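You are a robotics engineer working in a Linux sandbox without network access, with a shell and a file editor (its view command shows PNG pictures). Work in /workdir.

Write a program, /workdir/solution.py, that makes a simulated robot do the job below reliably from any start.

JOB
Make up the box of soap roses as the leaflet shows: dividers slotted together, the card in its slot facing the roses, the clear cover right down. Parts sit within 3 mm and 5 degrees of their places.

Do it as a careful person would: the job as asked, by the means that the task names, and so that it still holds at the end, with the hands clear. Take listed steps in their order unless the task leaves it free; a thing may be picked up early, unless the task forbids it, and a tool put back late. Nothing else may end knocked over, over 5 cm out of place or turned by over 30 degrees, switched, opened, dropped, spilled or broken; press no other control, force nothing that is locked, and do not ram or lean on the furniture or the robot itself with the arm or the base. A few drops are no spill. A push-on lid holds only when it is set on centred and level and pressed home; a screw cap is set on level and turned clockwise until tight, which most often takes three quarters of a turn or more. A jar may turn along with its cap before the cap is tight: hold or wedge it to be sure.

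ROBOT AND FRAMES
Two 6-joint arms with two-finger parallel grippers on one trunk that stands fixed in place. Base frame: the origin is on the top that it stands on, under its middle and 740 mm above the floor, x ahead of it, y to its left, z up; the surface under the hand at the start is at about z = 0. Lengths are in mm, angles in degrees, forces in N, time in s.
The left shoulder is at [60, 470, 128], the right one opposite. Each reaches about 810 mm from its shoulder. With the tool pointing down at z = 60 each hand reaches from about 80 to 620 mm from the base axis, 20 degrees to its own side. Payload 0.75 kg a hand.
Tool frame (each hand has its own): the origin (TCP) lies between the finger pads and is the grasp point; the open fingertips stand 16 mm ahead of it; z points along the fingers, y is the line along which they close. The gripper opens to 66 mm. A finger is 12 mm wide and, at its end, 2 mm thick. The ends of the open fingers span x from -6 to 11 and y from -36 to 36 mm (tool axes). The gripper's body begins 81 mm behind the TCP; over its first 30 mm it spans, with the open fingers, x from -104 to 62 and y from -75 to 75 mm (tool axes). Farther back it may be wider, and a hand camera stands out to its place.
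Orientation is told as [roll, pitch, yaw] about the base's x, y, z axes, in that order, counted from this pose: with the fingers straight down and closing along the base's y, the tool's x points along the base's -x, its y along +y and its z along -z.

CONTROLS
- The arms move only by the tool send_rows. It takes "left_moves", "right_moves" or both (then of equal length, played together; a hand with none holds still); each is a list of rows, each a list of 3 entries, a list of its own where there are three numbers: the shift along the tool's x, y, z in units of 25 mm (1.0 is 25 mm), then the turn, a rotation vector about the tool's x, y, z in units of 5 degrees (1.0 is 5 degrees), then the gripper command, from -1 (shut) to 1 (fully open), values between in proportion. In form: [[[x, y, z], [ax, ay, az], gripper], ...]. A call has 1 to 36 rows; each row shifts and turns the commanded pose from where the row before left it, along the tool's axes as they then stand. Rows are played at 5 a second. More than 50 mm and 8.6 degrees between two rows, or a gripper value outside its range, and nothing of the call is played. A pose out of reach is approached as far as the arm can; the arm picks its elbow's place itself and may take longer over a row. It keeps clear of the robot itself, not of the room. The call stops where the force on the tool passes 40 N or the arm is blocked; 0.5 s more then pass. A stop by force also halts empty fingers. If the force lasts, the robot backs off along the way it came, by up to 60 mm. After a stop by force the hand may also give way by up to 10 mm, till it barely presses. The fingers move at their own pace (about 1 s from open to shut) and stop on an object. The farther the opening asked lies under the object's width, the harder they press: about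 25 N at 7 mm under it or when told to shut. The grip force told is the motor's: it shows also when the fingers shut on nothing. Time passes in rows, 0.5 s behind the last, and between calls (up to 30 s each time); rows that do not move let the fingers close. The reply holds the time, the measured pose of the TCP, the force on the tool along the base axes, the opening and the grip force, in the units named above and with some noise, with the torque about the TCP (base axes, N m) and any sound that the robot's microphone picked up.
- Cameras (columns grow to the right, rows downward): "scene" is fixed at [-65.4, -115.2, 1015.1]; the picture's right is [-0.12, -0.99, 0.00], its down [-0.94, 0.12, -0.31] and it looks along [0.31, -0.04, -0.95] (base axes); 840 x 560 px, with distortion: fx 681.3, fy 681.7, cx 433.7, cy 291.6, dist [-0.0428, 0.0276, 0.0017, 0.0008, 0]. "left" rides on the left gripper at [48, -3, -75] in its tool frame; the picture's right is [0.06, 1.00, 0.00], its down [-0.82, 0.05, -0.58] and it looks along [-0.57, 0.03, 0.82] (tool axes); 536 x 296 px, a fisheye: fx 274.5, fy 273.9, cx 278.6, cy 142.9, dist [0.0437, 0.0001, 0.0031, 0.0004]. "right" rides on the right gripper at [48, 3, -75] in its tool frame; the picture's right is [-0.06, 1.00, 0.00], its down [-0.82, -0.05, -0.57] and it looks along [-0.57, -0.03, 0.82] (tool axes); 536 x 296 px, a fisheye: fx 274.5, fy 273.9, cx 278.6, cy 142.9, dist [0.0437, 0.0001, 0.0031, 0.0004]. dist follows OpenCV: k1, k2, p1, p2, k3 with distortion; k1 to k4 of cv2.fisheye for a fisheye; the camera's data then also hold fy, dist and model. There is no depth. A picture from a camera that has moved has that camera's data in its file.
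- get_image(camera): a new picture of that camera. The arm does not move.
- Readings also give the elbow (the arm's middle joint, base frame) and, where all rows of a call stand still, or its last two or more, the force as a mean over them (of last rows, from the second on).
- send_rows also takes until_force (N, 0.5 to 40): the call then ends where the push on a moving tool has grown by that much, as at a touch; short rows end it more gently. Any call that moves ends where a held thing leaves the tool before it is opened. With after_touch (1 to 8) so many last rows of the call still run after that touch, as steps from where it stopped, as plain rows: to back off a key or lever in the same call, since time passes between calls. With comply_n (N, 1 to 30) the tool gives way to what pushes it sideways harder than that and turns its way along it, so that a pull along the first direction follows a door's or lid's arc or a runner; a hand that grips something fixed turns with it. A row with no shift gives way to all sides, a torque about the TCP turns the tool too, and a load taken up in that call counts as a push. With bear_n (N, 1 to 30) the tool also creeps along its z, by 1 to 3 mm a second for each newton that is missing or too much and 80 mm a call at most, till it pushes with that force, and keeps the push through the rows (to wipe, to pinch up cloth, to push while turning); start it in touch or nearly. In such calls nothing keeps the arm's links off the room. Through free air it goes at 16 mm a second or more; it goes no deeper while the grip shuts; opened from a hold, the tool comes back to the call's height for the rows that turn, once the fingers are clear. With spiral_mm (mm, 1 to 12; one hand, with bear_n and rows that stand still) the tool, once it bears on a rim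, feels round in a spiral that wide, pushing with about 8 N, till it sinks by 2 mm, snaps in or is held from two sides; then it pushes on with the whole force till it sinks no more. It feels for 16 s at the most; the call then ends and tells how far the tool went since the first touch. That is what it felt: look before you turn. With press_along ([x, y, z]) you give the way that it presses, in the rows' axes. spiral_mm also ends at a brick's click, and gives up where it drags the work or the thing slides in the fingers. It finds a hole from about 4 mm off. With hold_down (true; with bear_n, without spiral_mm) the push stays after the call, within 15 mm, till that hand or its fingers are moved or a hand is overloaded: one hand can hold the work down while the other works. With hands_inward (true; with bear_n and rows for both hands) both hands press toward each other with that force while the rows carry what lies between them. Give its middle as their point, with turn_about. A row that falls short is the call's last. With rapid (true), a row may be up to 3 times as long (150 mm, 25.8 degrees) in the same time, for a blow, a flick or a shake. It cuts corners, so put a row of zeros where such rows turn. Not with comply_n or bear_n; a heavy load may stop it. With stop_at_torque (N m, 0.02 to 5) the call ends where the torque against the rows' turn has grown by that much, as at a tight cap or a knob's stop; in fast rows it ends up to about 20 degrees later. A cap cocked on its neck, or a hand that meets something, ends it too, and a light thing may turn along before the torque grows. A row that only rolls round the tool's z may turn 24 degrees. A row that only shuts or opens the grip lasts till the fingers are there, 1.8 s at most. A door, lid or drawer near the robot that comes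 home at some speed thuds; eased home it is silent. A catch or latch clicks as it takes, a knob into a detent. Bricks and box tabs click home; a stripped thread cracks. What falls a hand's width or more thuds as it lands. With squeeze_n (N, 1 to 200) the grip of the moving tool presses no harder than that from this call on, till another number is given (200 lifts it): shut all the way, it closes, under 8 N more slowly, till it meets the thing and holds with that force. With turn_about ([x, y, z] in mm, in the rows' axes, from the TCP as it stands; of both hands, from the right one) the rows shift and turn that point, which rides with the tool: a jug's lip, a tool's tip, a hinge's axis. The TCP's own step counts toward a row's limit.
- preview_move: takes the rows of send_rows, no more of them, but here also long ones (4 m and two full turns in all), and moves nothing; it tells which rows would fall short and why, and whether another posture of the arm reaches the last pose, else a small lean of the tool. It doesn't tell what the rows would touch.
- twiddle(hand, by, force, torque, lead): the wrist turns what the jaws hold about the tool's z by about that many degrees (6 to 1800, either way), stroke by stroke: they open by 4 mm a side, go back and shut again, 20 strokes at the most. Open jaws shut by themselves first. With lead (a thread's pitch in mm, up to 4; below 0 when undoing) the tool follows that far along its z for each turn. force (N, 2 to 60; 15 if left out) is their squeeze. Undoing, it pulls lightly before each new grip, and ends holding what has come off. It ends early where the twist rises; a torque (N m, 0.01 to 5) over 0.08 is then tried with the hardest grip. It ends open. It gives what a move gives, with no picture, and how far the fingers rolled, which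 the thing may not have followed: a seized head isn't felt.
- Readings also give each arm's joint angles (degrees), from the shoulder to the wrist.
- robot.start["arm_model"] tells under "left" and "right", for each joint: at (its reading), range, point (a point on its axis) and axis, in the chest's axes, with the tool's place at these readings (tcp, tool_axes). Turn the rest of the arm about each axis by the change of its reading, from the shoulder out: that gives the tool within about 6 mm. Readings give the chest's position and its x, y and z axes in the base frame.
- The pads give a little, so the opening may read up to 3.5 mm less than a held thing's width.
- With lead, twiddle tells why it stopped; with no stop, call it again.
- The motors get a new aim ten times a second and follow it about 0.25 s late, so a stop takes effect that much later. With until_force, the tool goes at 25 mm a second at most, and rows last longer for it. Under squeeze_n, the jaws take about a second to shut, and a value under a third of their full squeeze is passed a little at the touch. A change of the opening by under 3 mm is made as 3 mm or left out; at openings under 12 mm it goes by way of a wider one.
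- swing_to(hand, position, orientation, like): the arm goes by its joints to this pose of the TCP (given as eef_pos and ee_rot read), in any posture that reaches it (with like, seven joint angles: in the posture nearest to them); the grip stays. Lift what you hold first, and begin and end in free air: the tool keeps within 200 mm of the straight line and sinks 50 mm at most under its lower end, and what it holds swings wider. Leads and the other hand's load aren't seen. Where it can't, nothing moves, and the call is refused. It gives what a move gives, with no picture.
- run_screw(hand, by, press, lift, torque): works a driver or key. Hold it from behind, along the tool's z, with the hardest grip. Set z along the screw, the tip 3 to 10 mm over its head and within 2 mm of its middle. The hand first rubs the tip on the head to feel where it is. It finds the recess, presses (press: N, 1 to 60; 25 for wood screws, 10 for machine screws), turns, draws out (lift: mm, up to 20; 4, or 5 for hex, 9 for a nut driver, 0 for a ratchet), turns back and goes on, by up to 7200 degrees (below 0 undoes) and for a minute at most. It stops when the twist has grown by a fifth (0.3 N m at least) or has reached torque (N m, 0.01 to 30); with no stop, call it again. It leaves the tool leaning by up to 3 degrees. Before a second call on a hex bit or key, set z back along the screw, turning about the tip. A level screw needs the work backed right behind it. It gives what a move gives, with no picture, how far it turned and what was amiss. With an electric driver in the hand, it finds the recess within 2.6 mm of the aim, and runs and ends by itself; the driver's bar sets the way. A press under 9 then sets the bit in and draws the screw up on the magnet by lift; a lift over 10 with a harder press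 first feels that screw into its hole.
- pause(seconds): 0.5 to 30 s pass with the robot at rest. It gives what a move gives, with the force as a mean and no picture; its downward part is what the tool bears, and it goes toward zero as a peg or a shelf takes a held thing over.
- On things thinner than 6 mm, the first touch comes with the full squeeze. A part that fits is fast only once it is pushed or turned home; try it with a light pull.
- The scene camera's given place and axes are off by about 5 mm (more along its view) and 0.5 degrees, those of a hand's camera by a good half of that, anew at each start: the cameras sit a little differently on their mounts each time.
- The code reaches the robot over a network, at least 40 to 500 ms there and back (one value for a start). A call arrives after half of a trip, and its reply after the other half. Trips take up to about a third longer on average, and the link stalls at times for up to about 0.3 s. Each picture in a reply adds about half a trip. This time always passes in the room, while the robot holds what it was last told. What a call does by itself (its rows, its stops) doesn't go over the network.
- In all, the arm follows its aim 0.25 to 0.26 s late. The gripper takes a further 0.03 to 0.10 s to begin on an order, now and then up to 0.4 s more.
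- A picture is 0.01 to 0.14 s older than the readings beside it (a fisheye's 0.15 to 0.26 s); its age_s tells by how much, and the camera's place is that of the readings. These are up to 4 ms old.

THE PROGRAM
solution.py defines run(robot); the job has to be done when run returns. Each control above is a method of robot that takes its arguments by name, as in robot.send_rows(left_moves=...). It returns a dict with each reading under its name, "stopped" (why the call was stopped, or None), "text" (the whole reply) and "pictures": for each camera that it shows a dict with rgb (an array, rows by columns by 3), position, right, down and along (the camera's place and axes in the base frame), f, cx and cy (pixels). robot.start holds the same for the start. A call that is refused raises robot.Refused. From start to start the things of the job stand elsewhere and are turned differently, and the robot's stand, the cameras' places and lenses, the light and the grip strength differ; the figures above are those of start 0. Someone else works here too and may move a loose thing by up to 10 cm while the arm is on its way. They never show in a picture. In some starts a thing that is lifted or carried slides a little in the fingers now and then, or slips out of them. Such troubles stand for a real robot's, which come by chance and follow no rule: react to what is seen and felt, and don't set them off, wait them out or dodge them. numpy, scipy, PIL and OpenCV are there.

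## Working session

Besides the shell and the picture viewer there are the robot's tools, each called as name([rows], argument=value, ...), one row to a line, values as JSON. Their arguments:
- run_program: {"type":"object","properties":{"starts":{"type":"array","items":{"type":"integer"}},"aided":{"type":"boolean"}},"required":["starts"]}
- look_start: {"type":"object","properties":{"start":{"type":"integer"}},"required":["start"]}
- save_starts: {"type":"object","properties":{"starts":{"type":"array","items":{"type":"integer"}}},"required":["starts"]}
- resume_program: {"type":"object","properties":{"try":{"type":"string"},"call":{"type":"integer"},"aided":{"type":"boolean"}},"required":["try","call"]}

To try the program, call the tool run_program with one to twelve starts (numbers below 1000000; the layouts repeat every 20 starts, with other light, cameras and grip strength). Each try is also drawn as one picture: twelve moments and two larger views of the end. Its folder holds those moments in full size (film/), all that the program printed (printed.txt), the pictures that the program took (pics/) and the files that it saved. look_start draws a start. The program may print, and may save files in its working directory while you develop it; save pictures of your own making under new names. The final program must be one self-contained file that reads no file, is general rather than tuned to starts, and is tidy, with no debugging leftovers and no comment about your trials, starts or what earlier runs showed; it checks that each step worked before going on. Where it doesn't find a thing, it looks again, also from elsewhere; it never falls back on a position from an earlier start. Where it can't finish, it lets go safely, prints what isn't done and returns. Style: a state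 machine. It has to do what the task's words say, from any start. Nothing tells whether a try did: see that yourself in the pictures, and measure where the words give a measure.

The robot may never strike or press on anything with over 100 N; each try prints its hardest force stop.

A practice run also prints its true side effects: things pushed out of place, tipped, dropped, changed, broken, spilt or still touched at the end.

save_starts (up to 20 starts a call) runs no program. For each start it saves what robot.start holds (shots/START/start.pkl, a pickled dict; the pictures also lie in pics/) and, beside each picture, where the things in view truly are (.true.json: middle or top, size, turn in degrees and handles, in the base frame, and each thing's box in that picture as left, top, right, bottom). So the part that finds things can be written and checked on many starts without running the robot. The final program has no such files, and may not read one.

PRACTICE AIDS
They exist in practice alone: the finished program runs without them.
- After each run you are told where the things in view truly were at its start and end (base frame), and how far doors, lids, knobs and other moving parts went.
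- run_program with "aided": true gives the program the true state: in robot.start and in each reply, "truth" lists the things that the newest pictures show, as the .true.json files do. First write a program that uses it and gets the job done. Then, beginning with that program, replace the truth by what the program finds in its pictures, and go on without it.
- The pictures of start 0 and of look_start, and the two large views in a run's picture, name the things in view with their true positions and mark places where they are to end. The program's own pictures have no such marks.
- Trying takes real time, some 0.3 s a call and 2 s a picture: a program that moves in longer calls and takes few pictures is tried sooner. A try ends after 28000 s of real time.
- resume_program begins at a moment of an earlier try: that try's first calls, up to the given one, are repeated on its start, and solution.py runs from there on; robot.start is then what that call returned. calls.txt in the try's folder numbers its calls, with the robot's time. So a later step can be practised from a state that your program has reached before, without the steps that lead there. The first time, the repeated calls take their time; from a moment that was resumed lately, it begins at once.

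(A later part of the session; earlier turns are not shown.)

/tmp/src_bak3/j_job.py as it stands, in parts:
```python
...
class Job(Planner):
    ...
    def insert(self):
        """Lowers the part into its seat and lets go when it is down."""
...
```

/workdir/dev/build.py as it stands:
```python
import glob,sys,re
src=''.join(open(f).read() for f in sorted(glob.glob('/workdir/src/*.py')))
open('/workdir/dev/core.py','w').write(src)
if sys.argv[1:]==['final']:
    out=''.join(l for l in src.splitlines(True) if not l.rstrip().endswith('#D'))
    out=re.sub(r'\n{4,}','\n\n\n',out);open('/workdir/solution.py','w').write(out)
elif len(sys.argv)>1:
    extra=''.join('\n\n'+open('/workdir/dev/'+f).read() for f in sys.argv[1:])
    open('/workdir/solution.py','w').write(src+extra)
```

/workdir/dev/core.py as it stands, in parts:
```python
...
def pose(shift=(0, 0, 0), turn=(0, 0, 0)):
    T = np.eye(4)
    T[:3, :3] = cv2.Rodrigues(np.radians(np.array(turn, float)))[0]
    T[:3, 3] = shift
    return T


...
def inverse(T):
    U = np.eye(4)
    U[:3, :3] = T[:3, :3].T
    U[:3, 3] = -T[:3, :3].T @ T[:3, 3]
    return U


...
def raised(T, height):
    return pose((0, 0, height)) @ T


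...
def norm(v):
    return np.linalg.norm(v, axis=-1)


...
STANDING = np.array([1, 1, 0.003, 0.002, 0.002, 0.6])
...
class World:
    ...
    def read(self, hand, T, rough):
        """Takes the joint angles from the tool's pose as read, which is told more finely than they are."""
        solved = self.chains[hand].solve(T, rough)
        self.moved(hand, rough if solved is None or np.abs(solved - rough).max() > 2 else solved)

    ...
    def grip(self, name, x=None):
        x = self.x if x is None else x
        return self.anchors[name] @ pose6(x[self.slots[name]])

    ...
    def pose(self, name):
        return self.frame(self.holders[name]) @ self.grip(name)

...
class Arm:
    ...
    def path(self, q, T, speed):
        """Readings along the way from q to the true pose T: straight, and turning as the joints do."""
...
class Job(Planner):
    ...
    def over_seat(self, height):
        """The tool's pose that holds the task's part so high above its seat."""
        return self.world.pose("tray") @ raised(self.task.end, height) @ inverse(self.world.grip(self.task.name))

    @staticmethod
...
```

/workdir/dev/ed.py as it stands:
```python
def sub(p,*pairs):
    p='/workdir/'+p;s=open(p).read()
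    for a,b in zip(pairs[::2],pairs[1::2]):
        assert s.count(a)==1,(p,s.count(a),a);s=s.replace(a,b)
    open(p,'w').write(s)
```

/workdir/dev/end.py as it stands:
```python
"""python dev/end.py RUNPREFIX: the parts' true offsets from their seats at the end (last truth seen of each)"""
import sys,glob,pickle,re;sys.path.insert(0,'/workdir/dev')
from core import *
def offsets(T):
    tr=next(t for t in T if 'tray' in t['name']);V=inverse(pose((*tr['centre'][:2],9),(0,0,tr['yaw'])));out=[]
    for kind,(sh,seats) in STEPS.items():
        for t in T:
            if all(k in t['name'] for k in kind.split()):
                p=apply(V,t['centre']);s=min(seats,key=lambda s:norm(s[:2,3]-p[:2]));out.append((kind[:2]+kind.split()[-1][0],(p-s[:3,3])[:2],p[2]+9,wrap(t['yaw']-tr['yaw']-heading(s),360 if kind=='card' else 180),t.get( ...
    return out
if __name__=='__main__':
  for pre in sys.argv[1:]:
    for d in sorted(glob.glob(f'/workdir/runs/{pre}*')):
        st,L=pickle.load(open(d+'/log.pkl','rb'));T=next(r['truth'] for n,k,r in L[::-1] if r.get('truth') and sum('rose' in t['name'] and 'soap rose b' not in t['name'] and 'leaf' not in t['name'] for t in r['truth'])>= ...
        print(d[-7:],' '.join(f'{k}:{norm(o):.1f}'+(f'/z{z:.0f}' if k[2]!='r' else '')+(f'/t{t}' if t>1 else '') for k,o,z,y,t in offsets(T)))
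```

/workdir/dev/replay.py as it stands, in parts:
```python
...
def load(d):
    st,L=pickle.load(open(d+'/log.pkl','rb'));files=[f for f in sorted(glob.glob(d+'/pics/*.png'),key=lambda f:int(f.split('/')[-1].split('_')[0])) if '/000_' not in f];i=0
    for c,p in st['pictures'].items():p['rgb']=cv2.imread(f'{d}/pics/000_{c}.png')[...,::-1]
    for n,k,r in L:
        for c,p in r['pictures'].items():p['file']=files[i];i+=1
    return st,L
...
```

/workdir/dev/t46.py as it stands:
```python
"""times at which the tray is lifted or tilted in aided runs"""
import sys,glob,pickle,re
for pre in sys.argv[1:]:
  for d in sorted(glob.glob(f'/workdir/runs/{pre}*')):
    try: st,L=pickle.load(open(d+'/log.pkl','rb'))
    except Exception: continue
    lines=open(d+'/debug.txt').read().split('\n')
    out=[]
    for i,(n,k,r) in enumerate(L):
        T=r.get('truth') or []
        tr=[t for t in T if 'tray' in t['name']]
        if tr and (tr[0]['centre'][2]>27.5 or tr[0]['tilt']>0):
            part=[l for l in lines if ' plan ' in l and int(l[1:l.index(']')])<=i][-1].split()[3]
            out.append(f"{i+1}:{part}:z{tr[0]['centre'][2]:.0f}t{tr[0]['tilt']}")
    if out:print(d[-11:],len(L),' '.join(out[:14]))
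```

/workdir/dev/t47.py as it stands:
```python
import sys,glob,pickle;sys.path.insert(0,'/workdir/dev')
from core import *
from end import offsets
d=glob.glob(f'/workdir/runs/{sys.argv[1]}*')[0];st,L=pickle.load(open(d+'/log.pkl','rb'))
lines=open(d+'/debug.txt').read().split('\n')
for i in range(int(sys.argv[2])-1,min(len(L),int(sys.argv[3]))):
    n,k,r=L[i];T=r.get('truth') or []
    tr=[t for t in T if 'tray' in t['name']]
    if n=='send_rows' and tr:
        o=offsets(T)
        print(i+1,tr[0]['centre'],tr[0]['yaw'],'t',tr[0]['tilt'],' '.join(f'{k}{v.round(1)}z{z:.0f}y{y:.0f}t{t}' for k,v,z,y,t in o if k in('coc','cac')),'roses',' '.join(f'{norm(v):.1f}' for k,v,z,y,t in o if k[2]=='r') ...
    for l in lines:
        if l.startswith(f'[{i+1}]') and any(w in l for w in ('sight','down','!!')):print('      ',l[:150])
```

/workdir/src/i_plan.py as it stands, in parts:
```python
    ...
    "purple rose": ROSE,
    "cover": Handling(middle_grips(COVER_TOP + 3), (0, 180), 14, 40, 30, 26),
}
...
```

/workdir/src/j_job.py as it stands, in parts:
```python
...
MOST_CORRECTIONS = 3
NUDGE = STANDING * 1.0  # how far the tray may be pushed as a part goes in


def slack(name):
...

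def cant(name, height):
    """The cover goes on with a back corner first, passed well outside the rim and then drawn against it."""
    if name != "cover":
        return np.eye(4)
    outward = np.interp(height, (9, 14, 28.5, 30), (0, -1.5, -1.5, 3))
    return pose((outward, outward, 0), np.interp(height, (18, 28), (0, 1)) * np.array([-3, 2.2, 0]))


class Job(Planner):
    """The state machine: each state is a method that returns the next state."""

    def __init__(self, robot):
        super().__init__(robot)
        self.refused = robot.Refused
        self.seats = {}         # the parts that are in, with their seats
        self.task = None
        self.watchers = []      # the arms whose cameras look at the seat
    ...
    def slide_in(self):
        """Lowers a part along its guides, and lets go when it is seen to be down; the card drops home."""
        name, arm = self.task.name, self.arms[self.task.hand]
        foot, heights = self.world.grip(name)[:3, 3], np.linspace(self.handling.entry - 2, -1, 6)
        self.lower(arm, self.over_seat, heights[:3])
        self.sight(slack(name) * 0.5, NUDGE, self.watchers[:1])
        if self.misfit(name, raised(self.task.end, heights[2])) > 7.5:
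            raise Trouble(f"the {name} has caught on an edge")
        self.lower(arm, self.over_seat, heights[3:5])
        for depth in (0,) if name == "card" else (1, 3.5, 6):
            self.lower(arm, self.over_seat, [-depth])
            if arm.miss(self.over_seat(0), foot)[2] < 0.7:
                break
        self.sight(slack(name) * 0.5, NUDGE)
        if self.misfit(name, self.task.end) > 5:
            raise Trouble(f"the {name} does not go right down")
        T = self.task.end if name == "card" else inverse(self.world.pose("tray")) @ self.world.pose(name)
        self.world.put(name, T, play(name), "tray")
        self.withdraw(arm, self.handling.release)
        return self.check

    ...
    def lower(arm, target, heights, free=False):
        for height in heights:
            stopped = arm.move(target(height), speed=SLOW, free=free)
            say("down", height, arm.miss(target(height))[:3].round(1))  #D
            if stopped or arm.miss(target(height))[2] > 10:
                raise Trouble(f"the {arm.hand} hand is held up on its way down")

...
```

```bash
cd /workdir && cp /tmp/src_bak7/j_job.py src/j_job.py && python - <<'EOF'
import sys;sys.path.insert(0,'dev')
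from ed import sub
sub('src/j_job.py','''class Job(Planner):''','''def cant(name, height):
    """The cover goes on with a back corner first: that passes well outside the rim and is then drawn against it."""
    if name != "cover":
        return np.eye(4)
    outward = np.interp(height, (9, 14, DRAWN_IN, 30), (0, -1.3, -2, 2.5))
    return pose((outward, outward, 0), np.interp(height, (18, DRAWN_IN), (0, 1)) * np.array([-3, 2.2, 0]))


class Job(Planner):''',
'''NUDGE = STANDING * 1.0  # how far the tray may be pushed as a part goes in
''','''NUDGE = STANDING * 1.0  # how far the tray may be pushed as a part goes in
DRAWN_IN = 28.5         # the height above its seat at which the cover's lowest corner is against the rim
''',
'''        return self.world.pose("tray") @ raised(self.task.end, height) @ inverse(self.world.grip(self.task.name))
''','''        T = raised(cant(self.task.name, height) @ self.task.end, height)
        return self.world.pose("tray") @ T @ inverse(self.world.grip(self.task.name))
''',
'''        self.lower(arm, self.over_seat, heights[:3])
''','''        self.lower(arm, self.over_seat, [DRAWN_IN] * (name == "cover") + [*heights[:3]])
''',
'''raised(self.task.end, heights[2])''','''raised(self.task.end, heights[2])''')
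sub('src/i_plan.py','(0, 180), 14, 40, 30, 26)','(0, 180), 14, 40, 30, 27)')
EOF
python dev/build.py rec.py && python dev/lint.py; grep -n "STANDING =" src/*.py
```

```text
undefined set()
no such attr set()
unused {'__getattr__', 'truth', '__add__', '__repr__', 'in_tray', 'os'}
long [2021, 2022, 2039, 2045, 2051, 2052, 2068, 2069]
src/d_world.py:11:STANDING = np.array([1, 1, 0.003, 0.002, 0.002, 0.6])
```

run_program(starts=[91,92,93,94,95,96,97,98,99,100,101,104], aided=true)

```text
start 91: the program ran to its end; ended at 1000 s after 492 calls; force stops 0; side effects: none; picture: runs/023_start91/film.png
truly, at the start (base frame, mm): gift tray middle [311.0, -246.0, 27.0], turned -4.0 degrees; long divider middle [457.0, -147.0, 23.0], turned -90.0 degrees; short divider middle [412.0, 3.0, 23.0], turned 0.0 degrees; short divider middle [412.0, 53.0, 23.0], turned 0.0 degrees; pink soap rose middle [257.0, 3.0, 30.0], turned -90.0 degrees; purple soap rose middle [257.0, 73.0, 29.0], turned -40.0 degrees; pink soap rose middle [257.0, 143.0, 30.0], turned 10.0 degrees; purple soap rose middle [327.0, 143.0, 29.0], turned 60.0 degrees; pink soap rose middle [462.0, 143.0, 30.0], turned 110.0 degrees; purple soap rose middle [395.0, 143.0, 29.0], turned 160.0 degrees; message card middle [456.0, -362.0, 38.0], turned -90.0 degrees; clear cover middle [316.0, -451.0, 52.0], turned 171.0 degrees; soap rose board middle [352.0, -147.0, 9.0], turned -90.0 degrees; soap rose leaflet middle [606.0, -142.0, 133.0], turned -91.0 degrees; kraft stock box middle [688.0, 204.0, 23.0], turned -88.0 degrees; kraft stock box middle [688.0, 296.0, 23.0], turned -94.0 degrees
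truly, at the end (base frame, mm): gift tray middle [311.0, -248.0, 27.0], turned -4.0 degrees; long divider middle [311.0, -251.0, 33.0], turned 176.0 degrees; short divider middle [280.0, -248.0, 33.0], turned 86.0 degrees; short divider middle [342.0, -253.0, 33.0], turned -94.0 degrees; pink soap rose middle [377.0, -224.0, 40.0], turned -137.0 degrees; purple soap rose middle [371.0, -287.0, 39.0], turned 30.0 degrees; pink soap rose middle [250.0, -215.0, 40.0], turned 146.0 degrees; purple soap rose middle [246.0, -278.0, 39.0], turned -168.0 degrees; pink soap rose middle [308.0, -281.0, 40.0], turned -31.0 degrees; purple soap rose middle [313.0, -218.0, 39.0], turned 97.0 degrees; message card middle [316.0, -184.0, 48.0], turned -5.0 degrees; clear cover middle [311.0, -248.0, 62.0], turned 175.0 degrees; soap rose board middle [352.0, -147.0, 9.0], turned -90.0 degrees
The box is made up.

start 92: the program ran to its end; ended at 1016 s after 488 calls; force stops 0; side effects: none; picture: runs/023_start92/film.png
truly, at the start (base frame, mm): gift tray middle [260.0, -139.0, 27.0], turned -16.0 degrees; long divider middle [442.0, -141.0, 23.0], turned -91.0 degrees; short divider middle [401.0, 10.0, 23.0], turned -1.0 degrees; short divider middle [402.0, 60.0, 23.0], turned -1.0 degrees; pink soap rose middle [246.0, 14.0, 30.0], turned -91.0 degrees; purple soap rose middle [248.0, 84.0, 29.0], turned -41.0 degrees; pink soap rose middle [250.0, 154.0, 30.0], turned 9.0 degrees; purple soap rose middle [320.0, 152.0, 29.0], turned 59.0 degrees; pink soap rose middle [455.0, 149.0, 30.0], turned 109.0 degrees; purple soap rose middle [388.0, 151.0, 29.0], turned 159.0 degrees; message card middle [435.0, -356.0, 38.0], turned -91.0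 degrees; clear cover middle [296.0, -421.0, 52.0], turned -146.0 degrees; soap rose board middle [337.0, -138.0, 9.0], turned -91.0 degrees; soap rose leaflet middle [609.0, -159.0, 133.0], turned -90.0 degrees
truly, at the end (base frame, mm): gift tray middle [262.0, -142.0, 27.0], turned -17.0 degrees; long divider middle [261.0, -145.0, 33.0], turned 163.0 degrees; short divider middle [291.0, -154.0, 33.0], turned 73.0 degrees; short divider middle [231.0, -136.0, 33.0], turned -107.0 degrees; pink soap rose middle [330.0, -132.0, 40.0], turned -64.0 degrees; purple soap rose middle [191.0, -157.0, 39.0], turned -89.0 degrees; pink soap rose middle [209.0, -96.0, 39.0], turned -54.0 degrees; purple soap rose middle [271.0, -114.0, 39.0], turned -18.0 degrees; pink soap rose middle [251.0, -176.0, 40.0], turned 45.0 degrees; purple soap rose middle [313.0, -194.0, 39.0], turned 98.0 degrees; message card middle [282.0, -80.0, 48.0], turned -18.0 degrees; clear cover middle [262.0, -143.0, 62.0], turned 163.0 degrees; soap rose board middle [337.0, -138.0, 9.0], turned -91.0 degrees
The box is made up.

start 93: the program ran to its end; ended at 883 s after 471 calls; force stops 0; side effects: none; picture: runs/023_start93/film.png
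truly, at the start (base frame, mm): gift tray middle [293.0, -189.0, 27.0], turned -88.0 degrees; long divider middle [462.0, -158.0, 23.0], turned -88.0 degrees; short divider middle [412.0, -9.0, 23.0], turned 2.0 degrees; short divider middle [410.0, 41.0, 23.0], turned 2.0 degrees; pink soap rose middle [257.0, -15.0, 30.0], turned -88.0 degrees; purple soap rose middle [254.0, 55.0, 29.0], turned -38.0 degrees; pink soap rose middle [252.0, 125.0, 30.0], turned 12.0 degrees; purple soap rose middle [322.0, 128.0, 29.0], turned 62.0 degrees; pink soap rose middle [457.0, 132.0, 30.0], turned 112.0 degrees; purple soap rose middle [390.0, 130.0, 29.0], turned 162.0 degrees; message card middle [468.0, -373.0, 38.0], turned -88.0 degrees; clear cover middle [319.0, -472.0, 52.0], turned -125.0 degrees; soap rose board middle [357.0, -161.0, 9.0], turned -88.0 degrees; soap rose leaflet middle [622.0, -110.0, 133.0], turned -89.0 degrees; kraft stock box middle [688.0, 204.0, 23.0], turned -88.0 degrees; kraft stock box middle [688.0, 296.0, 23.0], turned -94.0 degrees
truly, at the end (base frame, mm): gift tray middle [299.0, -187.0, 27.0], turned -89.0 degrees; long divider middle [296.0, -187.0, 33.0], turned 91.0 degrees; short divider middle [296.0, -155.0, 33.0], turned 2.0 degrees; short divider middle [297.0, -218.0, 33.0], turned 1.0 degrees; pink soap rose middle [264.0, -188.0, 40.0], turned 47.0 degrees; purple soap rose middle [266.0, -250.0, 39.0], turned -8.0 degrees; pink soap rose middle [326.0, -123.0, 40.0], turned 59.0 degrees; purple soap rose middle [329.0, -186.0, 39.0], turned 48.0 degrees; pink soap rose middle [329.0, -247.0, 40.0], turned -113.0 degrees; purple soap rose middle [263.0, -124.0, 39.0], turned -60.0 degrees; message card middle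 [364.0, -186.0, 48.0], turned -88.0 degrees; clear cover middle [298.0, -188.0, 62.0], turned 91.0 degrees; soap rose board middle [357.0, -161.0, 9.0], turned -88.0 degrees
The box is made up.

start 94: the program ran to its end; ended at 1492 s after 712 calls; force stops 0; side effects: none; picture: runs/023_start94/film.png
truly, at the start (base frame, mm): gift tray middle [282.0, -201.0, 27.0], turned 27.0 degrees; long divider middle [458.0, -168.0, 23.0], turned -89.0 degrees; short divider middle [411.0, -18.0, 23.0], turned 1.0 degrees; short divider middle [410.0, 32.0, 23.0], turned 1.0 degrees; pink soap rose middle [256.0, -20.0, 30.0], turned -89.0 degrees; purple soap rose middle [255.0, 50.0, 29.0], turned -39.0 degrees; pink soap rose middle [254.0, 120.0, 30.0], turned 11.0 degrees; purple soap rose middle [324.0, 121.0, 29.0], turned 61.0 degrees; pink soap rose middle [460.0, 137.0, 30.0], turned 7.0 degrees; purple soap rose middle [392.0, 121.0, 29.0], turned 161.0 degrees; message card middle [459.0, -383.0, 38.0], turned -89.0 degrees; clear cover middle [331.0, -404.0, 52.0], turned 1.0 degrees; soap rose board middle [353.0, -169.0, 9.0], turned -89.0 degrees; soap rose leaflet middle [611.0, -131.0, 133.0], turned -90.0 degrees; kraft stock box middle [688.0, 204.0, 23.0], turned -88.0 degrees; kraft stock box middle [688.0, 296.0, 23.0], turned -94.0 degrees
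truly, at the end (base frame, mm): gift tray middle [281.0, -206.0, 27.0], turned 27.0 degrees; long divider middle [282.0, -209.0, 33.0], turned -153.0 degrees; short divider middle [311.0, -194.0, 33.0], turned 117.0 degrees; short divider middle [255.0, -223.0, 33.0], turned -63.0 degrees; pink soap rose middle [296.0, -238.0, 40.0], turned -17.0 degrees; purple soap rose middle [241.0, -266.0, 39.0], turned -74.0 degrees; pink soap rose middle [323.0, -153.0, 39.0], turned 84.0 degrees; purple soap rose middle [267.0, -183.0, 39.0], turned 73.0 degrees; pink soap rose middle [212.0, -210.0, 39.0], turned -11.0 degrees; purple soap rose middle [354.0, -210.0, 39.0], turned -124.0 degrees; message card middle [252.0, -149.0, 48.0], turned 27.0 degrees; clear cover middle [282.0, -206.0, 62.0], turned 27.0 degrees; soap rose board middle [351.0, -170.0, 9.0], turned -89.0 degrees
The box is made up.

start 95: the program ran to its end; ended at 1176 s after 559 calls; force stops 0; side effects: none; picture: runs/023_start95/film.png
truly, at the start (base frame, mm): gift tray middle [224.0, -132.0, 27.0], turned -149.0 degrees; long divider middle [411.0, -110.0, 23.0], turned -89.0 degrees; short divider middle [364.0, 39.0, 23.0], turned 1.0 degrees; short divider middle [363.0, 89.0, 23.0], turned 1.0 degrees; pink soap rose middle [209.0, 37.0, 30.0], turned -89.0 degrees; purple soap rose middle [208.0, 107.0, 29.0], turned -39.0 degrees; pink soap rose middle [207.0, 177.0, 30.0], turned 11.0 degrees; purple soap rose middle [277.0, 178.0, 29.0], turned 61.0 degrees; pink soap rose middle [412.0, 180.0, 30.0], turned 111.0 degrees; purple soap rose middle [345.0, 179.0, 29.0], turned 161.0 degrees; message card middle [412.0, -325.0, 38.0], turned -89.0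 degrees; clear cover middle [283.0, -347.0, 52.0], turned 1.0 degrees; soap rose board middle [306.0, -112.0, 9.0], turned -89.0 degrees; soap rose leaflet middle [567.0, -148.0, 133.0], turned -91.0 degrees; kraft stock box middle [638.0, 254.0, 23.0], turned -88.0 degrees; kraft stock box middle [638.0, 346.0, 23.0], turned -94.0 degrees
truly, at the end (base frame, mm): gift tray middle [224.0, -129.0, 27.0], turned -148.0 degrees; long divider middle [223.0, -127.0, 33.0], turned -148.0 degrees; short divider middle [196.0, -144.0, 33.0], turned -58.0 degrees; short divider middle [249.0, -111.0, 33.0], turned -58.0 degrees; pink soap rose middle [293.0, -121.0, 40.0], turned -12.0 degrees; purple soap rose middle [153.0, -133.0, 39.0], turned -127.0 degrees; pink soap rose middle [206.0, -99.0, 40.0], turned -89.0 degrees; purple soap rose middle [239.0, -153.0, 39.0], turned -146.0 degrees; pink soap rose middle [187.0, -188.0, 39.0], turned 1.0 degrees; purple soap rose middle [259.0, -66.0, 39.0], turned 60.0 degrees; message card middle [258.0, -183.0, 48.0], turned -149.0 degrees; clear cover middle [225.0, -130.0, 62.0], turned 32.0 degrees; soap rose board middle [306.0, -111.0, 9.0], turned -89.0 degrees
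The box is made up.

start 96: the program ran to its end; ended at 931 s after 485 calls; force stops 0; side effects: none; picture: runs/023_start96/film.png
truly, at the start (base frame, mm): gift tray middle [277.0, -76.0, 27.0], turned -178.0 degrees; long divider middle [450.0, -99.0, 23.0], turned -89.0 degrees; short divider middle [403.0, 50.0, 23.0], turned 1.0 degrees; short divider middle [402.0, 100.0, 23.0], turned 1.0 degrees; pink soap rose middle [248.0, 48.0, 30.0], turned -89.0 degrees; purple soap rose middle [247.0, 118.0, 29.0], turned -39.0 degrees; pink soap rose middle [245.0, 188.0, 30.0], turned 11.0 degrees; purple soap rose middle [315.0, 189.0, 29.0], turned 61.0 degrees; pink soap rose middle [450.0, 191.0, 30.0], turned 111.0 degrees; purple soap rose middle [383.0, 190.0, 29.0], turned 161.0 degrees; message card middle [453.0, -314.0, 38.0], turned -89.0 degrees; clear cover middle [307.0, -422.0, 51.0], turned -37.0 degrees; soap rose board middle [346.0, -101.0, 9.0], turned -89.0 degrees; soap rose leaflet middle [603.0, -96.0, 133.0], turned -88.0 degrees
truly, at the end (base frame, mm): gift tray middle [280.0, -81.0, 27.0], turned -178.0 degrees; long divider middle [280.0, -78.0, 33.0], turned -178.0 degrees; short divider middle [249.0, -79.0, 33.0], turned -89.0 degrees; short divider middle [312.0, -77.0, 33.0], turned -88.0 degrees; pink soap rose middle [344.0, -109.0, 40.0], turned 32.0 degrees; purple soap rose middle [280.0, -109.0, 39.0], turned -126.0 degrees; pink soap rose middle [218.0, -111.0, 39.0], turned -30.0 degrees; purple soap rose middle [342.0, -45.0, 39.0], turned -67.0 degrees; pink soap rose middle [278.0, -47.0, 40.0], turned -22.0 degrees; purple soap rose middle [216.0, -50.0, 39.0], turned -62.0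 degrees; message card middle [283.0, -146.0, 48.0], turned -178.0 degrees; clear cover middle [281.0, -81.0, 62.0], turned 1.0 degrees; soap rose board middle [345.0, -100.0, 9.0], turned -89.0 degrees
The box is made up.

start 97: the program ran to its end; ended at 1083 s after 493 calls; force stops 0; side effects: none; picture: runs/023_start97/film.png
truly, at the start (base frame, mm): gift tray middle [326.0, -191.0, 27.0], turned -72.0 degrees; long divider middle [453.0, -170.0, 23.0], turned -91.0 degrees; short divider middle [412.0, -18.0, 23.0], turned -1.0 degrees; short divider middle [413.0, 31.0, 23.0], turned -1.0 degrees; pink soap rose middle [257.0, -15.0, 30.0], turned -91.0 degrees; purple soap rose middle [259.0, 55.0, 29.0], turned -41.0 degrees; pink soap rose middle [260.0, 125.0, 30.0], turned 9.0 degrees; purple soap rose middle [330.0, 124.0, 29.0], turned 59.0 degrees; pink soap rose middle [465.0, 120.0, 30.0], turned 109.0 degrees; purple soap rose middle [398.0, 122.0, 29.0], turned 159.0 degrees; message card middle [446.0, -384.0, 38.0], turned -91.0 degrees; clear cover middle [317.0, -401.0, 52.0], turned -1.0 degrees; soap rose board middle [348.0, -167.0, 9.0], turned -91.0 degrees; soap rose leaflet middle [611.0, -141.0, 133.0], turned -88.0 degrees
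truly, at the end (base frame, mm): gift tray middle [330.0, -189.0, 27.0], turned -72.0 degrees; long divider middle [327.0, -190.0, 33.0], turned 108.0 degrees; short divider middle [317.0, -160.0, 33.0], turned 18.0 degrees; short divider middle [337.0, -220.0, 33.0], turned 18.0 degrees; pink soap rose middle [377.0, -240.0, 40.0], turned -118.0 degrees; purple soap rose middle [357.0, -182.0, 39.0], turned -77.0 degrees; pink soap rose middle [296.0, -201.0, 40.0], turned 163.0 degrees; purple soap rose middle [316.0, -260.0, 39.0], turned 25.0 degrees; pink soap rose middle [338.0, -122.0, 40.0], turned -9.0 degrees; purple soap rose middle [277.0, -141.0, 39.0], turned -43.0 degrees; message card middle [393.0, -170.0, 48.0], turned -72.0 degrees; clear cover middle [331.0, -190.0, 62.0], turned -72.0 degrees; soap rose board middle [348.0, -167.0, 9.0], turned -91.0 degrees
The box is made up.

start 98: the program ran to its end; ended at 1028 s after 539 calls; force stops 0; side effects: none; picture: runs/023_start98/film.png
truly, at the start (base frame, mm): gift tray middle [327.0, -168.0, 27.0], turned -93.0 degrees; long divider middle [456.0, -137.0, 23.0], turned -90.0 degrees; short divider middle [412.0, 14.0, 23.0], turned 0.0 degrees; short divider middle [413.0, 64.0, 23.0], turned 0.0 degrees; pink soap rose middle [257.0, 15.0, 30.0], turned -90.0 degrees; purple soap rose middle [258.0, 85.0, 29.0], turned -40.0 degrees; pink soap rose middle [258.0, 155.0, 30.0], turned 10.0 degrees; purple soap rose middle [328.0, 154.0, 29.0], turned 60.0 degrees; pink soap rose middle [463.0, 153.0, 30.0], turned 110.0 degrees; purple soap rose middle [396.0, 154.0, 29.0], turned 160.0 degrees; message card middle [453.0, -352.0, 38.0], turned -90.0 degrees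; clear cover middle [324.0, -371.0, 52.0], turned 0.0 degrees; soap rose board middle [351.0, -136.0, 9.0], turned -90.0 degrees; soap rose leaflet middle [613.0, -113.0, 133.0], turned -90.0 degrees; kraft stock box middle [688.0, 254.0, 23.0], turned -88.0 degrees
truly, at the end (base frame, mm): gift tray middle [328.0, -170.0, 27.0], turned -94.0 degrees; long divider middle [325.0, -170.0, 33.0], turned 87.0 degrees; short divider middle [324.0, -201.0, 33.0], turned -4.0 degrees; short divider middle [327.0, -139.0, 33.0], turned -3.0 degrees; pink soap rose middle [354.0, -235.0, 40.0], turned -132.0 degrees; purple soap rose middle [291.0, -229.0, 39.0], turned -71.0 degrees; pink soap rose middle [360.0, -109.0, 40.0], turned 51.0 degrees; purple soap rose middle [359.0, -171.0, 39.0], turned 10.0 degrees; pink soap rose middle [295.0, -168.0, 40.0], turned -34.0 degrees; purple soap rose middle [298.0, -105.0, 39.0], turned -65.0 degrees; message card middle [392.0, -175.0, 48.0], turned -93.0 degrees; clear cover middle [329.0, -171.0, 62.0], turned -93.0 degrees; soap rose board middle [351.0, -136.0, 9.0], turned -90.0 degrees
The box is made up.

start 99: the program ran to its end; ended at 1015 s after 537 calls; force stops 0; side effects: none; picture: runs/023_start99/film.png
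truly, at the start (base frame, mm): gift tray middle [298.0, -150.0, 27.0], turned -90.0 degrees; long divider middle [445.0, -150.0, 23.0], turned -90.0 degrees; short divider middle [400.0, 0.0, 23.0], turned 0.0 degrees; short divider middle [400.0, 50.0, 23.0], turned 0.0 degrees; pink soap rose middle [245.0, 0.0, 30.0], turned -90.0 degrees; purple soap rose middle [245.0, 70.0, 29.0], turned -40.0 degrees; pink soap rose middle [245.0, 140.0, 30.0], turned 10.0 degrees; purple soap rose middle [315.0, 140.0, 29.0], turned 60.0 degrees; pink soap rose middle [450.0, 140.0, 30.0], turned 110.0 degrees; purple soap rose middle [383.0, 140.0, 29.0], turned 160.0 degrees; message card middle [444.0, -365.0, 38.0], turned -90.0 degrees; clear cover middle [294.0, -470.0, 52.0], turned -124.0 degrees; soap rose board middle [340.0, -150.0, 9.0], turned -90.0 degrees; soap rose leaflet middle [621.0, -220.0, 133.0], turned -90.0 degrees; kraft stock box middle [688.0, 204.0, 23.0], turned -88.0 degrees; kraft stock box middle [688.0, 296.0, 23.0], turned -94.0 degrees
truly, at the end (base frame, mm): gift tray middle [295.0, -151.0, 27.0], turned -90.0 degrees; long divider middle [293.0, -151.0, 33.0], turned -90.0 degrees; short divider middle [293.0, -120.0, 33.0], turned 0.0 degrees; short divider middle [293.0, -182.0, 33.0], turned 0.0 degrees; pink soap rose middle [260.0, -152.0, 40.0], turned -143.0 degrees; purple soap rose middle [262.0, -212.0, 39.0], turned -30.0 degrees; pink soap rose middle [325.0, -87.0, 40.0], turned 57.0 degrees; purple soap rose middle [324.0, -150.0, 39.0], turned -144.0 degrees; pink soap rose middle [325.0, -213.0, 40.0], turned -117.0 degrees; purple soap rose middle [261.0, -89.0, 39.0], turned 116.0 degrees; message card middle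 [361.0, -152.0, 48.0], turned -90.0 degrees; clear cover middle [296.0, -150.0, 62.0], turned -90.0 degrees; soap rose board middle [340.0, -150.0, 9.0], turned -90.0 degrees
The box is made up.

start 100: the program ran to its end; ended at 1153 s after 536 calls; force stops 0; side effects: none; picture: runs/023_start100/film.png
truly, at the start (base frame, mm): gift tray middle [296.0, -169.0, 27.0], turned -91.0 degrees; long divider middle [443.0, -170.0, 23.0], turned -91.0 degrees; short divider middle [400.0, -20.0, 23.0], turned -1.0 degrees; short divider middle [401.0, 30.0, 23.0], turned -1.0 degrees; pink soap rose middle [245.0, -18.0, 30.0], turned -91.0 degrees; purple soap rose middle [246.0, 52.0, 29.0], turned -41.0 degrees; pink soap rose middle [247.0, 122.0, 30.0], turned 9.0 degrees; purple soap rose middle [317.0, 121.0, 29.0], turned 59.0 degrees; pink soap rose middle [452.0, 119.0, 30.0], turned 109.0 degrees; purple soap rose middle [385.0, 120.0, 29.0], turned 159.0 degrees; message card middle [440.0, -385.0, 38.0], turned -91.0 degrees; clear cover middle [304.0, -504.0, 52.0], turned -13.0 degrees; soap rose board middle [338.0, -169.0, 9.0], turned -91.0 degrees; soap rose leaflet middle [598.0, -96.0, 133.0], turned -91.0 degrees; kraft stock box middle [688.0, 204.0, 23.0], turned -88.0 degrees
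truly, at the end (base frame, mm): gift tray middle [284.0, -157.0, 27.0], turned -91.0 degrees; long divider middle [281.0, -158.0, 33.0], turned -91.0 degrees; short divider middle [282.0, -126.0, 33.0], turned -1.0 degrees; short divider middle [280.0, -189.0, 33.0], turned -1.0 degrees; pink soap rose middle [250.0, -157.0, 40.0], turned -2.0 degrees; purple soap rose middle [247.0, -219.0, 39.0], turned -13.0 degrees; pink soap rose middle [314.0, -95.0, 40.0], turned 53.0 degrees; purple soap rose middle [312.0, -157.0, 39.0], turned 43.0 degrees; pink soap rose middle [312.0, -220.0, 40.0], turned -118.0 degrees; purple soap rose middle [250.0, -93.0, 39.0], turned 112.0 degrees; message card middle [350.0, -160.0, 48.0], turned -91.0 degrees; clear cover middle [284.0, -158.0, 62.0], turned 89.0 degrees; soap rose board middle [338.0, -170.0, 9.0], turned -91.0 degrees
The box is made up.

start 101: the program ran to its end; ended at 1125 s after 544 calls; force stops 0; side effects: none; picture: runs/023_start101/film.png
truly, at the start (base frame, mm): gift tray middle [267.0, -125.0, 27.0], turned 40.0 degrees; long divider middle [450.0, -85.0, 23.0], turned -92.0 degrees; short divider middle [410.0, 66.0, 23.0], turned -2.0 degrees; short divider middle [412.0, 116.0, 23.0], turned -2.0 degrees; pink soap rose middle [255.0, 72.0, 30.0], turned -92.0 degrees; purple soap rose middle [258.0, 141.0, 29.0], turned -42.0 degrees; pink soap rose middle [260.0, 211.0, 30.0], turned 8.0 degrees; purple soap rose middle [330.0, 209.0, 29.0], turned 58.0 degrees; pink soap rose middle [465.0, 204.0, 30.0], turned 108.0 degrees; purple soap rose middle [398.0, 207.0, 29.0], turned 158.0 degrees; message card middle [441.0, -300.0, 38.0], turned -92.0 degrees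; clear cover middle [298.0, -368.0, 52.0], turned 180.0 degrees; soap rose board middle [345.0, -82.0, 9.0], turned -92.0 degrees; soap rose leaflet middle [613.0, -53.0, 133.0], turned -89.0 degrees; kraft stock box middle [688.0, 304.0, 23.0], turned -88.0 degrees; kraft stock box middle [688.0, 396.0, 23.0], turned -94.0 degrees
truly, at the end (base frame, mm): gift tray middle [267.0, -129.0, 27.0], turned 41.0 degrees; long divider middle [269.0, -131.0, 33.0], turned 41.0 degrees; short divider middle [293.0, -111.0, 33.0], turned -49.0 degrees; short divider middle [245.0, -152.0, 33.0], turned -49.0 degrees; pink soap rose middle [200.0, -148.0, 39.0], turned -142.0 degrees; purple soap rose middle [248.0, -106.0, 39.0], turned 41.0 degrees; pink soap rose middle [296.0, -64.0, 39.0], turned -86.0 degrees; purple soap rose middle [337.0, -114.0, 39.0], turned 53.0 degrees; pink soap rose middle [289.0, -153.0, 40.0], turned 101.0 degrees; purple soap rose middle [243.0, -197.0, 39.0], turned -25.0 degrees; message card middle [226.0, -81.0, 48.0], turned 41.0 degrees; clear cover middle [268.0, -128.0, 62.0], turned -139.0 degrees; soap rose board middle [344.0, -82.0, 9.0], turned -92.0 degrees
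The box is made up.

start 104: the program ran to its end; ended at 1022 s after 579 calls; force stops 0; side effects: none; picture: runs/023_start104/film.png
truly, at the start (base frame, mm): gift tray middle [315.0, -148.0, 27.0], turned -88.0 degrees; long divider middle [462.0, -142.0, 23.0], turned -88.0 degrees; short divider middle [411.0, 6.0, 23.0], turned 2.0 degrees; short divider middle [409.0, 56.0, 23.0], turned 2.0 degrees; pink soap rose middle [256.0, 0.0, 30.0], turned -88.0 degrees; purple soap rose middle [254.0, 70.0, 29.0], turned -38.0 degrees; pink soap rose middle [251.0, 140.0, 30.0], turned 12.0 degrees; purple soap rose middle [321.0, 143.0, 29.0], turned 62.0 degrees; pink soap rose middle [456.0, 148.0, 30.0], turned 112.0 degrees; purple soap rose middle [389.0, 145.0, 29.0], turned 162.0 degrees; message card middle [468.0, -357.0, 38.0], turned -88.0 degrees; clear cover middle [313.0, -443.0, 51.0], turned -21.0 degrees; soap rose board middle [357.0, -146.0, 9.0], turned -88.0 degrees; soap rose leaflet middle [621.0, -178.0, 133.0], turned -91.0 degrees; kraft stock box middle [688.0, 204.0, 23.0], turned -88.0 degrees
truly, at the end (base frame, mm): gift tray middle [317.0, -146.0, 27.0], turned -88.0 degrees; long divider middle [315.0, -146.0, 33.0], turned 92.0 degrees; short divider middle [314.0, -115.0, 33.0], turned 2.0 degrees; short divider middle [316.0, -178.0, 33.0], turned 2.0 degrees; pink soap rose middle [349.0, -209.0, 40.0], turned -132.0 degrees; purple soap rose middle [285.0, -209.0, 39.0], turned -24.0 degrees; pink soap rose middle [342.0, -81.0, 40.0], turned 59.0 degrees; purple soap rose middle [279.0, -86.0, 39.0], turned -72.0 degrees; pink soap rose middle [282.0, -148.0, 40.0], turned 69.0 degrees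; purple soap rose middle [346.0, -144.0, 39.0], turned 155.0 degrees; message card middle [383.0, -144.0, 48.0], turned -88.0 degrees; clear cover middle [317.0, -146.0, 62.0], turned -88.0 degrees; soap rose board middle [356.0, -148.0, 9.0], turned -88.0 degrees
The box is made up.
```

```bash
cd /workdir; python dev/end.py 023; grep -H '!!' runs/023_*/debug.txt | sed 's/runs.//; s/.debug.txt//' | cut -c1-160; python dev/t46.py 023
cat > dev/t49.py <<'EOF'
"""rose offsets averaged over the last distinct truths, and the tray's moves as the cover goes on"""
import sys,glob,pickle;sys.path.insert(0,'/workdir/dev')
from core import *
from end import offsets
for pre in sys.argv[1:]:
  for d in sorted(glob.glob(f'/workdir/runs/{pre}*')):
    st,L=pickle.load(open(d+'/log.pkl','rb'));lines=open(d+'/debug.txt').read().split('\n')
    call=lambda l:int(l[1:l.index(']')])
    a=call([l for l in lines if 'plan' in l and 'cover' in l][0])
    def at(i):
        T=next(r['truth'] for n,k,r in L[:i][::-1] if r.get('truth') and sum('rose' in t['name'] for t in r['truth'])>=6)
        tr=next(t for t in T if 'tray' in t['name'])
        return np.r_[tr['centre'][:2],tr['yaw']],np.array([v for k,v,z,y,t in offsets(T) if k[2]=='r'])
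    (t0,r0),(t1,r1)=at(a),at(len(L))
    downs=[l.split('[')[2].rstrip(']').split()[2] for l in lines if ' down ' in l and l.startswith('[') and call(l)>a and '!!' not in l]
    print(d[-8:],'tray',t1-t0,'roses before',norm(r0).round(1),'after',norm(r1).round(1),'z miss',' '.join(downs[2:]))
EOF
python dev/t49.py 023
```

```text
tart100 lod:1.1/z33 shd:0.7/z33 shd:0.7/z33 cac:2.8/z48/t2 pir:1.2 pir:0.5 pir:0.5 pur:1.0 pur:1.1 pur:0.4 coc:1.0/z62
tart101 lod:0.3/z33 shd:0.5/z33 shd:0.2/z33 cac:1.0/z48 pir:0.6 pir:1.8 pir:2.6 pur:1.1 pur:0.5 pur:0.6 coc:1.4/z62
tart104 lod:1.0/z33 shd:1.2/z33 shd:1.0/z33 cac:2.1/z48/t4 pir:1.3 pir:2.1 pir:0.8 pur:1.4 pur:1.9 pur:1.0 coc:0.0/z62
start91 lod:0.2/z33 shd:1.0/z33 shd:0.3/z33 cac:0.6/z48 pir:1.3 pir:0.4 pir:2.0 pur:0.5 pur:0.6 pur:1.1 coc:0.0/z62
start92 lod:0.2/z33 shd:0.3/z33 shd:0.3/z33 cac:1.5/z48/t3 pir:1.0 pir:1.2 pir:0.9 pur:0.5 pur:0.6 pur:1.0 coc:1.0/z62
start93 lod:0.1/z33 shd:0.8/z33 shd:0.7/z33 cac:1.0/z48 pir:0.4 pir:1.0 pir:2.5 pur:1.1 pur:1.1 pur:0.6 coc:1.4/z62
start94 lod:0.5/z33 shd:0.7/z33 shd:0.7/z33 cac:0.1/z48 pir:1.2 pir:1.7 pir:1.3 pur:0.3 pur:3.0 pur:1.7 coc:1.0/z62
start95 lod:0.8/z33 shd:0.9/z33 shd:1.2/z33 cac:0.3/z48/t2 pir:0.8 pir:0.6 pir:1.5 pur:1.0 pur:0.7 pur:0.1 coc:1.4/z62
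start96 lod:0.1/z33 shd:0.6/z33 shd:0.6/z33 cac:1.3/z48 pir:1.2 pir:1.2 pir:1.3 pur:1.4 pur:1.2 pur:1.8 coc:1.0/z62
start97 lod:0.2/z33 shd:0.4/z33 shd:0.2/z33 cac:2.3/z48/t4 pir:0.1 pir:1.4 pir:1.9 pur:2.0 pur:0.3 pur:1.1 coc:1.4/z62
start98 lod:0.2/z33 shd:1.2/z33 shd:0.7/z33 cac:0.6/z48 pir:1.5 pir:1.3 pir:2.0 pur:2.7 pur:2.3 pur:0.6 coc:1.4/z62
start99 lod:1.0/z33 shd:1.1/z33 shd:1.1/z33 cac:2.2/z48/t4 pir:1.0 pir:1.4 pir:1.4 pur:2.8 pur:1.0 pur:1.4 coc:1.4/z62
023_start100:[110] !! the right hand is held up on its way down
023_start100:[116] !! the tray is not where it should be
023_start104:[420] !! the purple rose 1 is not where it should be
023_start94:[46] !! not found: card
023_start94:[80] !! not found: card
023_start94:[113] !! not found: card
023_start98:[420] !! the purple rose 2 is not where it should be
023_start99:[184] !! the card is not where it should be
23_start100 536 111:short:z51t5 112:short:z52t7 113:short:z65t6 114:short:z66t6 115:short:z66t6 116:short:z66t6 117:short:z96t7
23_start101 544 527:cover:z28t1
023_start94 712 696:cover:z29t2
start100 tray [0. 0. 1.] roses before [0.2 1.6 1.6 0.3 1.4 1.5] after [1.2 0.5 0.5 1.  1.1 0.4] z miss -0.7 -0.1 -1.9 -1.5 -2.1 -1.2 -1.6 0.6
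start101 tray [-2. -1.  0.] roses before [1.5 1.8 1.7 1.1 1.  0.5] after [0.6 1.8 2.6 1.1 0.5 0.6] z miss 0.5 -3. -1.5 -2.6 -2.8 -3.7 -0.8 1.6
start104 tray [2. 2. 0.] roses before [1.1 2.1 0.8 0.3 1.9 0. ] after [1.3 2.1 0.8 1.4 1.9 1. ] z miss -1.5 1.6 1.2 1.7 3.8 -0.3 1.1 2.7 2.9
_start91 tray [ 0. -1.  0.] roses before [2.2 0.4 2.  0.7 0.6 1.4] after [1.3 0.4 2.  0.5 0.6 1.1] z miss 0.5 -3.9 -4.2 -3.5 -3.2 -1.6 -0.7 0.6
_start92 tray [0. 1. 0.] roses before [1.  1.2 0.9 0.5 0.6 1. ] after [1.  1.2 0.9 0.5 0.6 1. ] z miss 1.8 -2. -1.8 -1.6 -1.3 0.7 1.6 1.
_start93 tray [ 1.  1. -1.] roses before [0.8 1.2 1.  0.8 0.  1.2] after [0.4 1.  2.5 1.1 1.1 0.6] z miss -0. 0. 1.2 1.6 -0.5 2.9 1.3 1.2
_start94 tray [-1.  0.  0.] roses before [1.2 1.7 1.3 0.8 2.  1.1] after [1.2 1.7 1.3 0.3 3.  1.7] z miss 0.2 -0.2 0.4 2. 0.7 -0.4 -0.4 1.3
_start95 tray [1. 2. 0.] roses before [0.8 0.6 1.1 1.2 0.7 0.1] after [0.8 0.6 1.5 1.  0.7 0.1] z miss 2.3 -0.2 0.7 1.2 0.5 0.5 1.1 0.9
_start96 tray [2. 0. 0.] roses before [1.6 1.  1.3 1.  0.3 2.8] after [1.2 1.2 1.3 1.4 1.2 1.8] z miss 0.6 1.4 2.7 4.5 0.6 2.9 0.6 0.8
_start97 tray [1. 1. 0.] roses before [0.1 0.7 1.4 1.1 0.8 0.3] after [0.1 1.4 1.9 2.  0.3 1.1] z miss 0.1 -1.1 -1.8 -1.7 -0.1 3.3 2.6 2.5 3.2
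_start98 tray [ 0. -1. -1.] roses before [0.7 1.4 1.  2.4 2.1 0.7] after [1.5 1.3 2.  2.7 2.3 0.6] z miss 1.5 1. -0.7 -1.6 -3.7 -3. -1.4 0.4
_start99 tray [0. 0. 0.] roses before [2.  1.  1.  1.4 1.  1.4] after [1.  1.4 1.4 2.8 1.  1.4] z miss 0.1 0.9 1.3 3. 1.9 2.2 1.6 1.8 3.1
```

```bash
cd /workdir && python dev/t47.py 023_start101 521 534 | cut -c1-150; python dev/t47.py 023_start94 690 703 | cut -c1-150; for s in 91 96 104 99; do echo $s; grep ' down ' runs/023_start$s/debug.txt | tail -9 | tr '\n' ' '; echo; done
```

```text
521 [269.0, -128.0, 27.0] 41.0 t 0 cac[0.4 1.9]z48y0t4 coc[3.9 4.5]z93y0t4 roses 1.5 1.8 1.7 1.1 1.0 0.5
       [521] down 30 [-0.1 -1.   0.5]
522 [269.0, -128.0, 27.0] 41.0 t 0 cac[0.4 1.9]z48y0t4 coc[3.9 4.5]z92y0t4 roses 1.5 1.8 1.7 1.1 1.0 0.5
523 [269.0, -128.0, 27.0] 41.0 t 0 cac[0.4 1.9]z48y0t4 coc[5.3 4.6]z91y0t3 roses 1.5 1.8 1.7 1.1 1.0 0.5
524 [269.0, -128.0, 27.0] 41.0 t 0 cac[0.4 1.9]z48y0t4 coc[3.3 3.8]z91y0t4 roses 1.5 1.8 1.7 1.1 1.0 0.5
525 [269.0, -128.0, 27.0] 41.0 t 0 cac[0.4 1.9]z48y0t4 coc[3.9 4.5]z92y0t4 roses 1.5 1.8 1.7 1.1 1.0 0.5
526 [269.0, -128.0, 27.0] 41.0 t 0 cac[0.4 1.9]z48y0t4 coc[1.3 1.5]z88y0t4 roses 1.5 1.8 2.4 1.1 1.0 0.5
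       [526] down 28.5 [ 0.6  1.6 -3. ]
527 [268.0, -128.0, 28.0] 41.0 t 1 cac[0.4 1.9]z48y0t5 coc[-0.  0.]z86y0t2 roses 1.5 1.8 1.7 1.1 1.0 0.6
       [527] down 25.0 [-0.1  1.  -1.5]
528 [267.0, -129.0, 27.0] 41.0 t 0 cac[ 0.5 -0.9]z48y0t0 coc[ 0.1 -1.4]z79y0t2 roses 1.6 1.8 2.6 1.1 0.5 0.9
       [528] down 19.8 [-0.1  0.4 -2.6]
529 [267.0, -129.0, 27.0] 41.0 t 0 cac[ 0.5 -0.9]z48y0t0 coc[ 0.1 -1.4]z74y0t1 roses 1.5 1.8 2.6 1.1 0.5 0.9
       [529] down 14.6 [-0.2  0.4 -2.8]
       [530] sight cover [-0.2 -1.4 65.1] -0.2 r-0.3 p1.3 true [ 0.1 -1.4 65. ] 0 t1 tray [ 264.4 -127.2   40.6]
531 [267.0, -129.0, 27.0] 41.0 t 0 cac[ 0.5 -0.9]z48y0t0 coc[0. 0.]z68y0t1 roses 0.6 1.8 2.6 1.1 0.5 0.6
       [531] down 9.4 [-0.1  0.2 -3.7]
532 [267.0, -129.0, 27.0] 41.0 t 0 cac[ 0.5 -0.9]z48y0t0 coc[0. 0.]z66y0t1 roses 0.6 1.8 2.6 1.1 0.5 0.6
       [532] down 4.2 [ 0.2  0.5 -0.8]
533 [267.0, -129.0, 27.0] 41.0 t 0 cac[ 0.5 -0.9]z48y0t0 coc[1.4 0.1]z63y0t1 roses 0.6 1.8 2.6 1.1 0.5 0.6
       [533] down -1 [0.2 1.  1.6]
690 [282.0, -206.0, 27.0] 27.0 t 0 cac[0.1 2.2]z48y0t3 coc[5.9 4.9]z99y0t3 roses 1.2 1.7 1.3 0.8 2.0 1.1
       [692] sight cover [ 5.4  5.1 89.8] -0.3 r-2.9 p2.1 true [ 5.9  4.9 89. ] 0 t3 tray [ 283.2 -208.    27.3]
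693 [282.0, -206.0, 27.0] 27.0 t 0 cac[0.1 2.2]z48y0t3 coc[5.  5.3]z93y0t4 roses 1.2 1.7 1.3 0.8 2.0 1.1
       [693] down 30 [0.7 0.2 0.2]
694 [282.0, -206.0, 27.0] 27.0 t 0 cac[0.1 2.2]z48y0t3 coc[0.5 0.9]z91y0t4 roses 1.2 1.7 1.3 0.8 2.0 1.1
       [694] down 28.5 [ 0.3  0.8 -0.2]
695 [282.0, -206.0, 27.0] 27.0 t 0 cac[0.1 2.2]z48y0t3 coc[ 0. -0.]z88y0t2 roses 1.2 2.4 1.3 0.8 2.0 1.1
       [695] down 25.0 [0.3 0.8 0.4]
696 [281.0, -206.0, 29.0] 27.0 t 2 cac[0.1 2.2]z49y0t4 coc[-0.5 -0.9]z84y0t1 roses 1.2 1.7 1.3 0.8 2.0 1.1
       [696] down 19.8 [0.5 0.3 2. ]
697 [281.0, -206.0, 27.0] 27.0 t 0 cac[ 0. -0.]z48y0t0 coc[-0.9 -1.8]z78y0t1 roses 1.2 1.7 1.3 0.3 3.0 1.1
       [697] down 14.6 [-0.   0.1  0.7]
       [698] sight cover [-1.1 -1.6 68.9] -0.3 r-0.1 p0.9 true [-0.9 -1.8 69. ] 0 t1 tray [ 282.6 -208.3   27.4]
699 [281.0, -206.0, 27.0] 27.0 t 0 cac[ 0. -0.]z48y0t0 coc[0. 0.]z71y0t1 roses 1.2 1.7 1.3 0.3 3.0 1.7
       [699] down 9.4 [-0.6  0.4 -0.4]
700 [281.0, -206.0, 27.0] 27.0 t 0 cac[ 0. -0.]z48y0t0 coc[ 0.9 -0.5]z66y0t1 roses 1.2 1.7 1.3 0.3 3.0 1.1
       [700] down 4.2 [ 0.1  0.2 -0.4]
701 [281.0, -206.0, 27.0] 27.0 t 0 cac[ 0. -0.]z48y0t0 coc[ 0.9 -0.5]z63y0t0 roses 1.2 1.7 1.3 0.3 3.0 1.1
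       [701] down -1 [0.2 0.7 1.3]
       [703] sight cover [ 0.2  0.2 53.7] -0.1 r-0.1 p-0.0 true [ 0.9 -0.5 54. ] 0 t0 tray [ 282.3 -208.    27.5]
91
[463] down 0 [ 0.4  1.1 -0.4] [474] down 30 [ 0.2 -0.2  0.5] [475] down 28.5 [ 0.3  0.  -3.9] [476] down 25.0 [-0.1  0.1 -4.2] [477] down 19.8 [-0.1 -0.3 -3.5] [478] down 14.6 [-0.3  0.1 -3.2] [480] down 9.4 [-0.9 -0.5 -1.6] [481] down 4.2 [-0.8 -0.6 -0.7] [482] down -1 [-0.3 -0.1  0.6] 
96
[454] down 0 [0.2 1.  0.7] [466] down 30 [ 1.2 -0.   0.6] [468] down 28.5 [-0.5  1.   1.4] [469] down 25.0 [-0.7  0.9  2.7] [470] down 19.8 [-0.5  2.1  4.5] [471] down 14.6 [-1.4 -0.2  0.6] [473] down 9.4 [0.5 1.1 2.9] [474] down 4.2 [-0.   0.2  0.6] [475] down -1 [0.9 0.4 0.8] 
104
[559] down 30 [-0.3  0.  -1.5] [560] down 28.5 [1.3 0.2 1.6] [561] down 25.0 [ 1.9 -0.   1.2] [562] down 19.8 [ 3.7 -1.1  1.7] [563] down 14.6 [ 5.4 -2.2  3.8] [565] down 9.4 [ 1.6 -2.  -0.3] [566] down 4.2 [ 2.2 -0.7  1.1] [567] down -1 [2.4 0.9 2.7] [568] down -3.5 [1.8 1.2 2.9] 
99
[512] down 30 [ 0.5 -1.5  0.1] [519] down 28.5 [ 0.9 -0.7  0.9] [520] down 25.0 [ 0.4 -0.5  1.3] [521] down 19.8 [ 0.3 -0.8  3. ] [522] down 14.6 [-0.4 -0.1  1.9] [524] down 9.4 [0.7 0.9 2.2] [525] down 4.2 [0.9 0.3 1.6] [526] down -1 [0.7 1.2 1.8] [527] down -3.5 [1.2 1.5 3.1] 
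```

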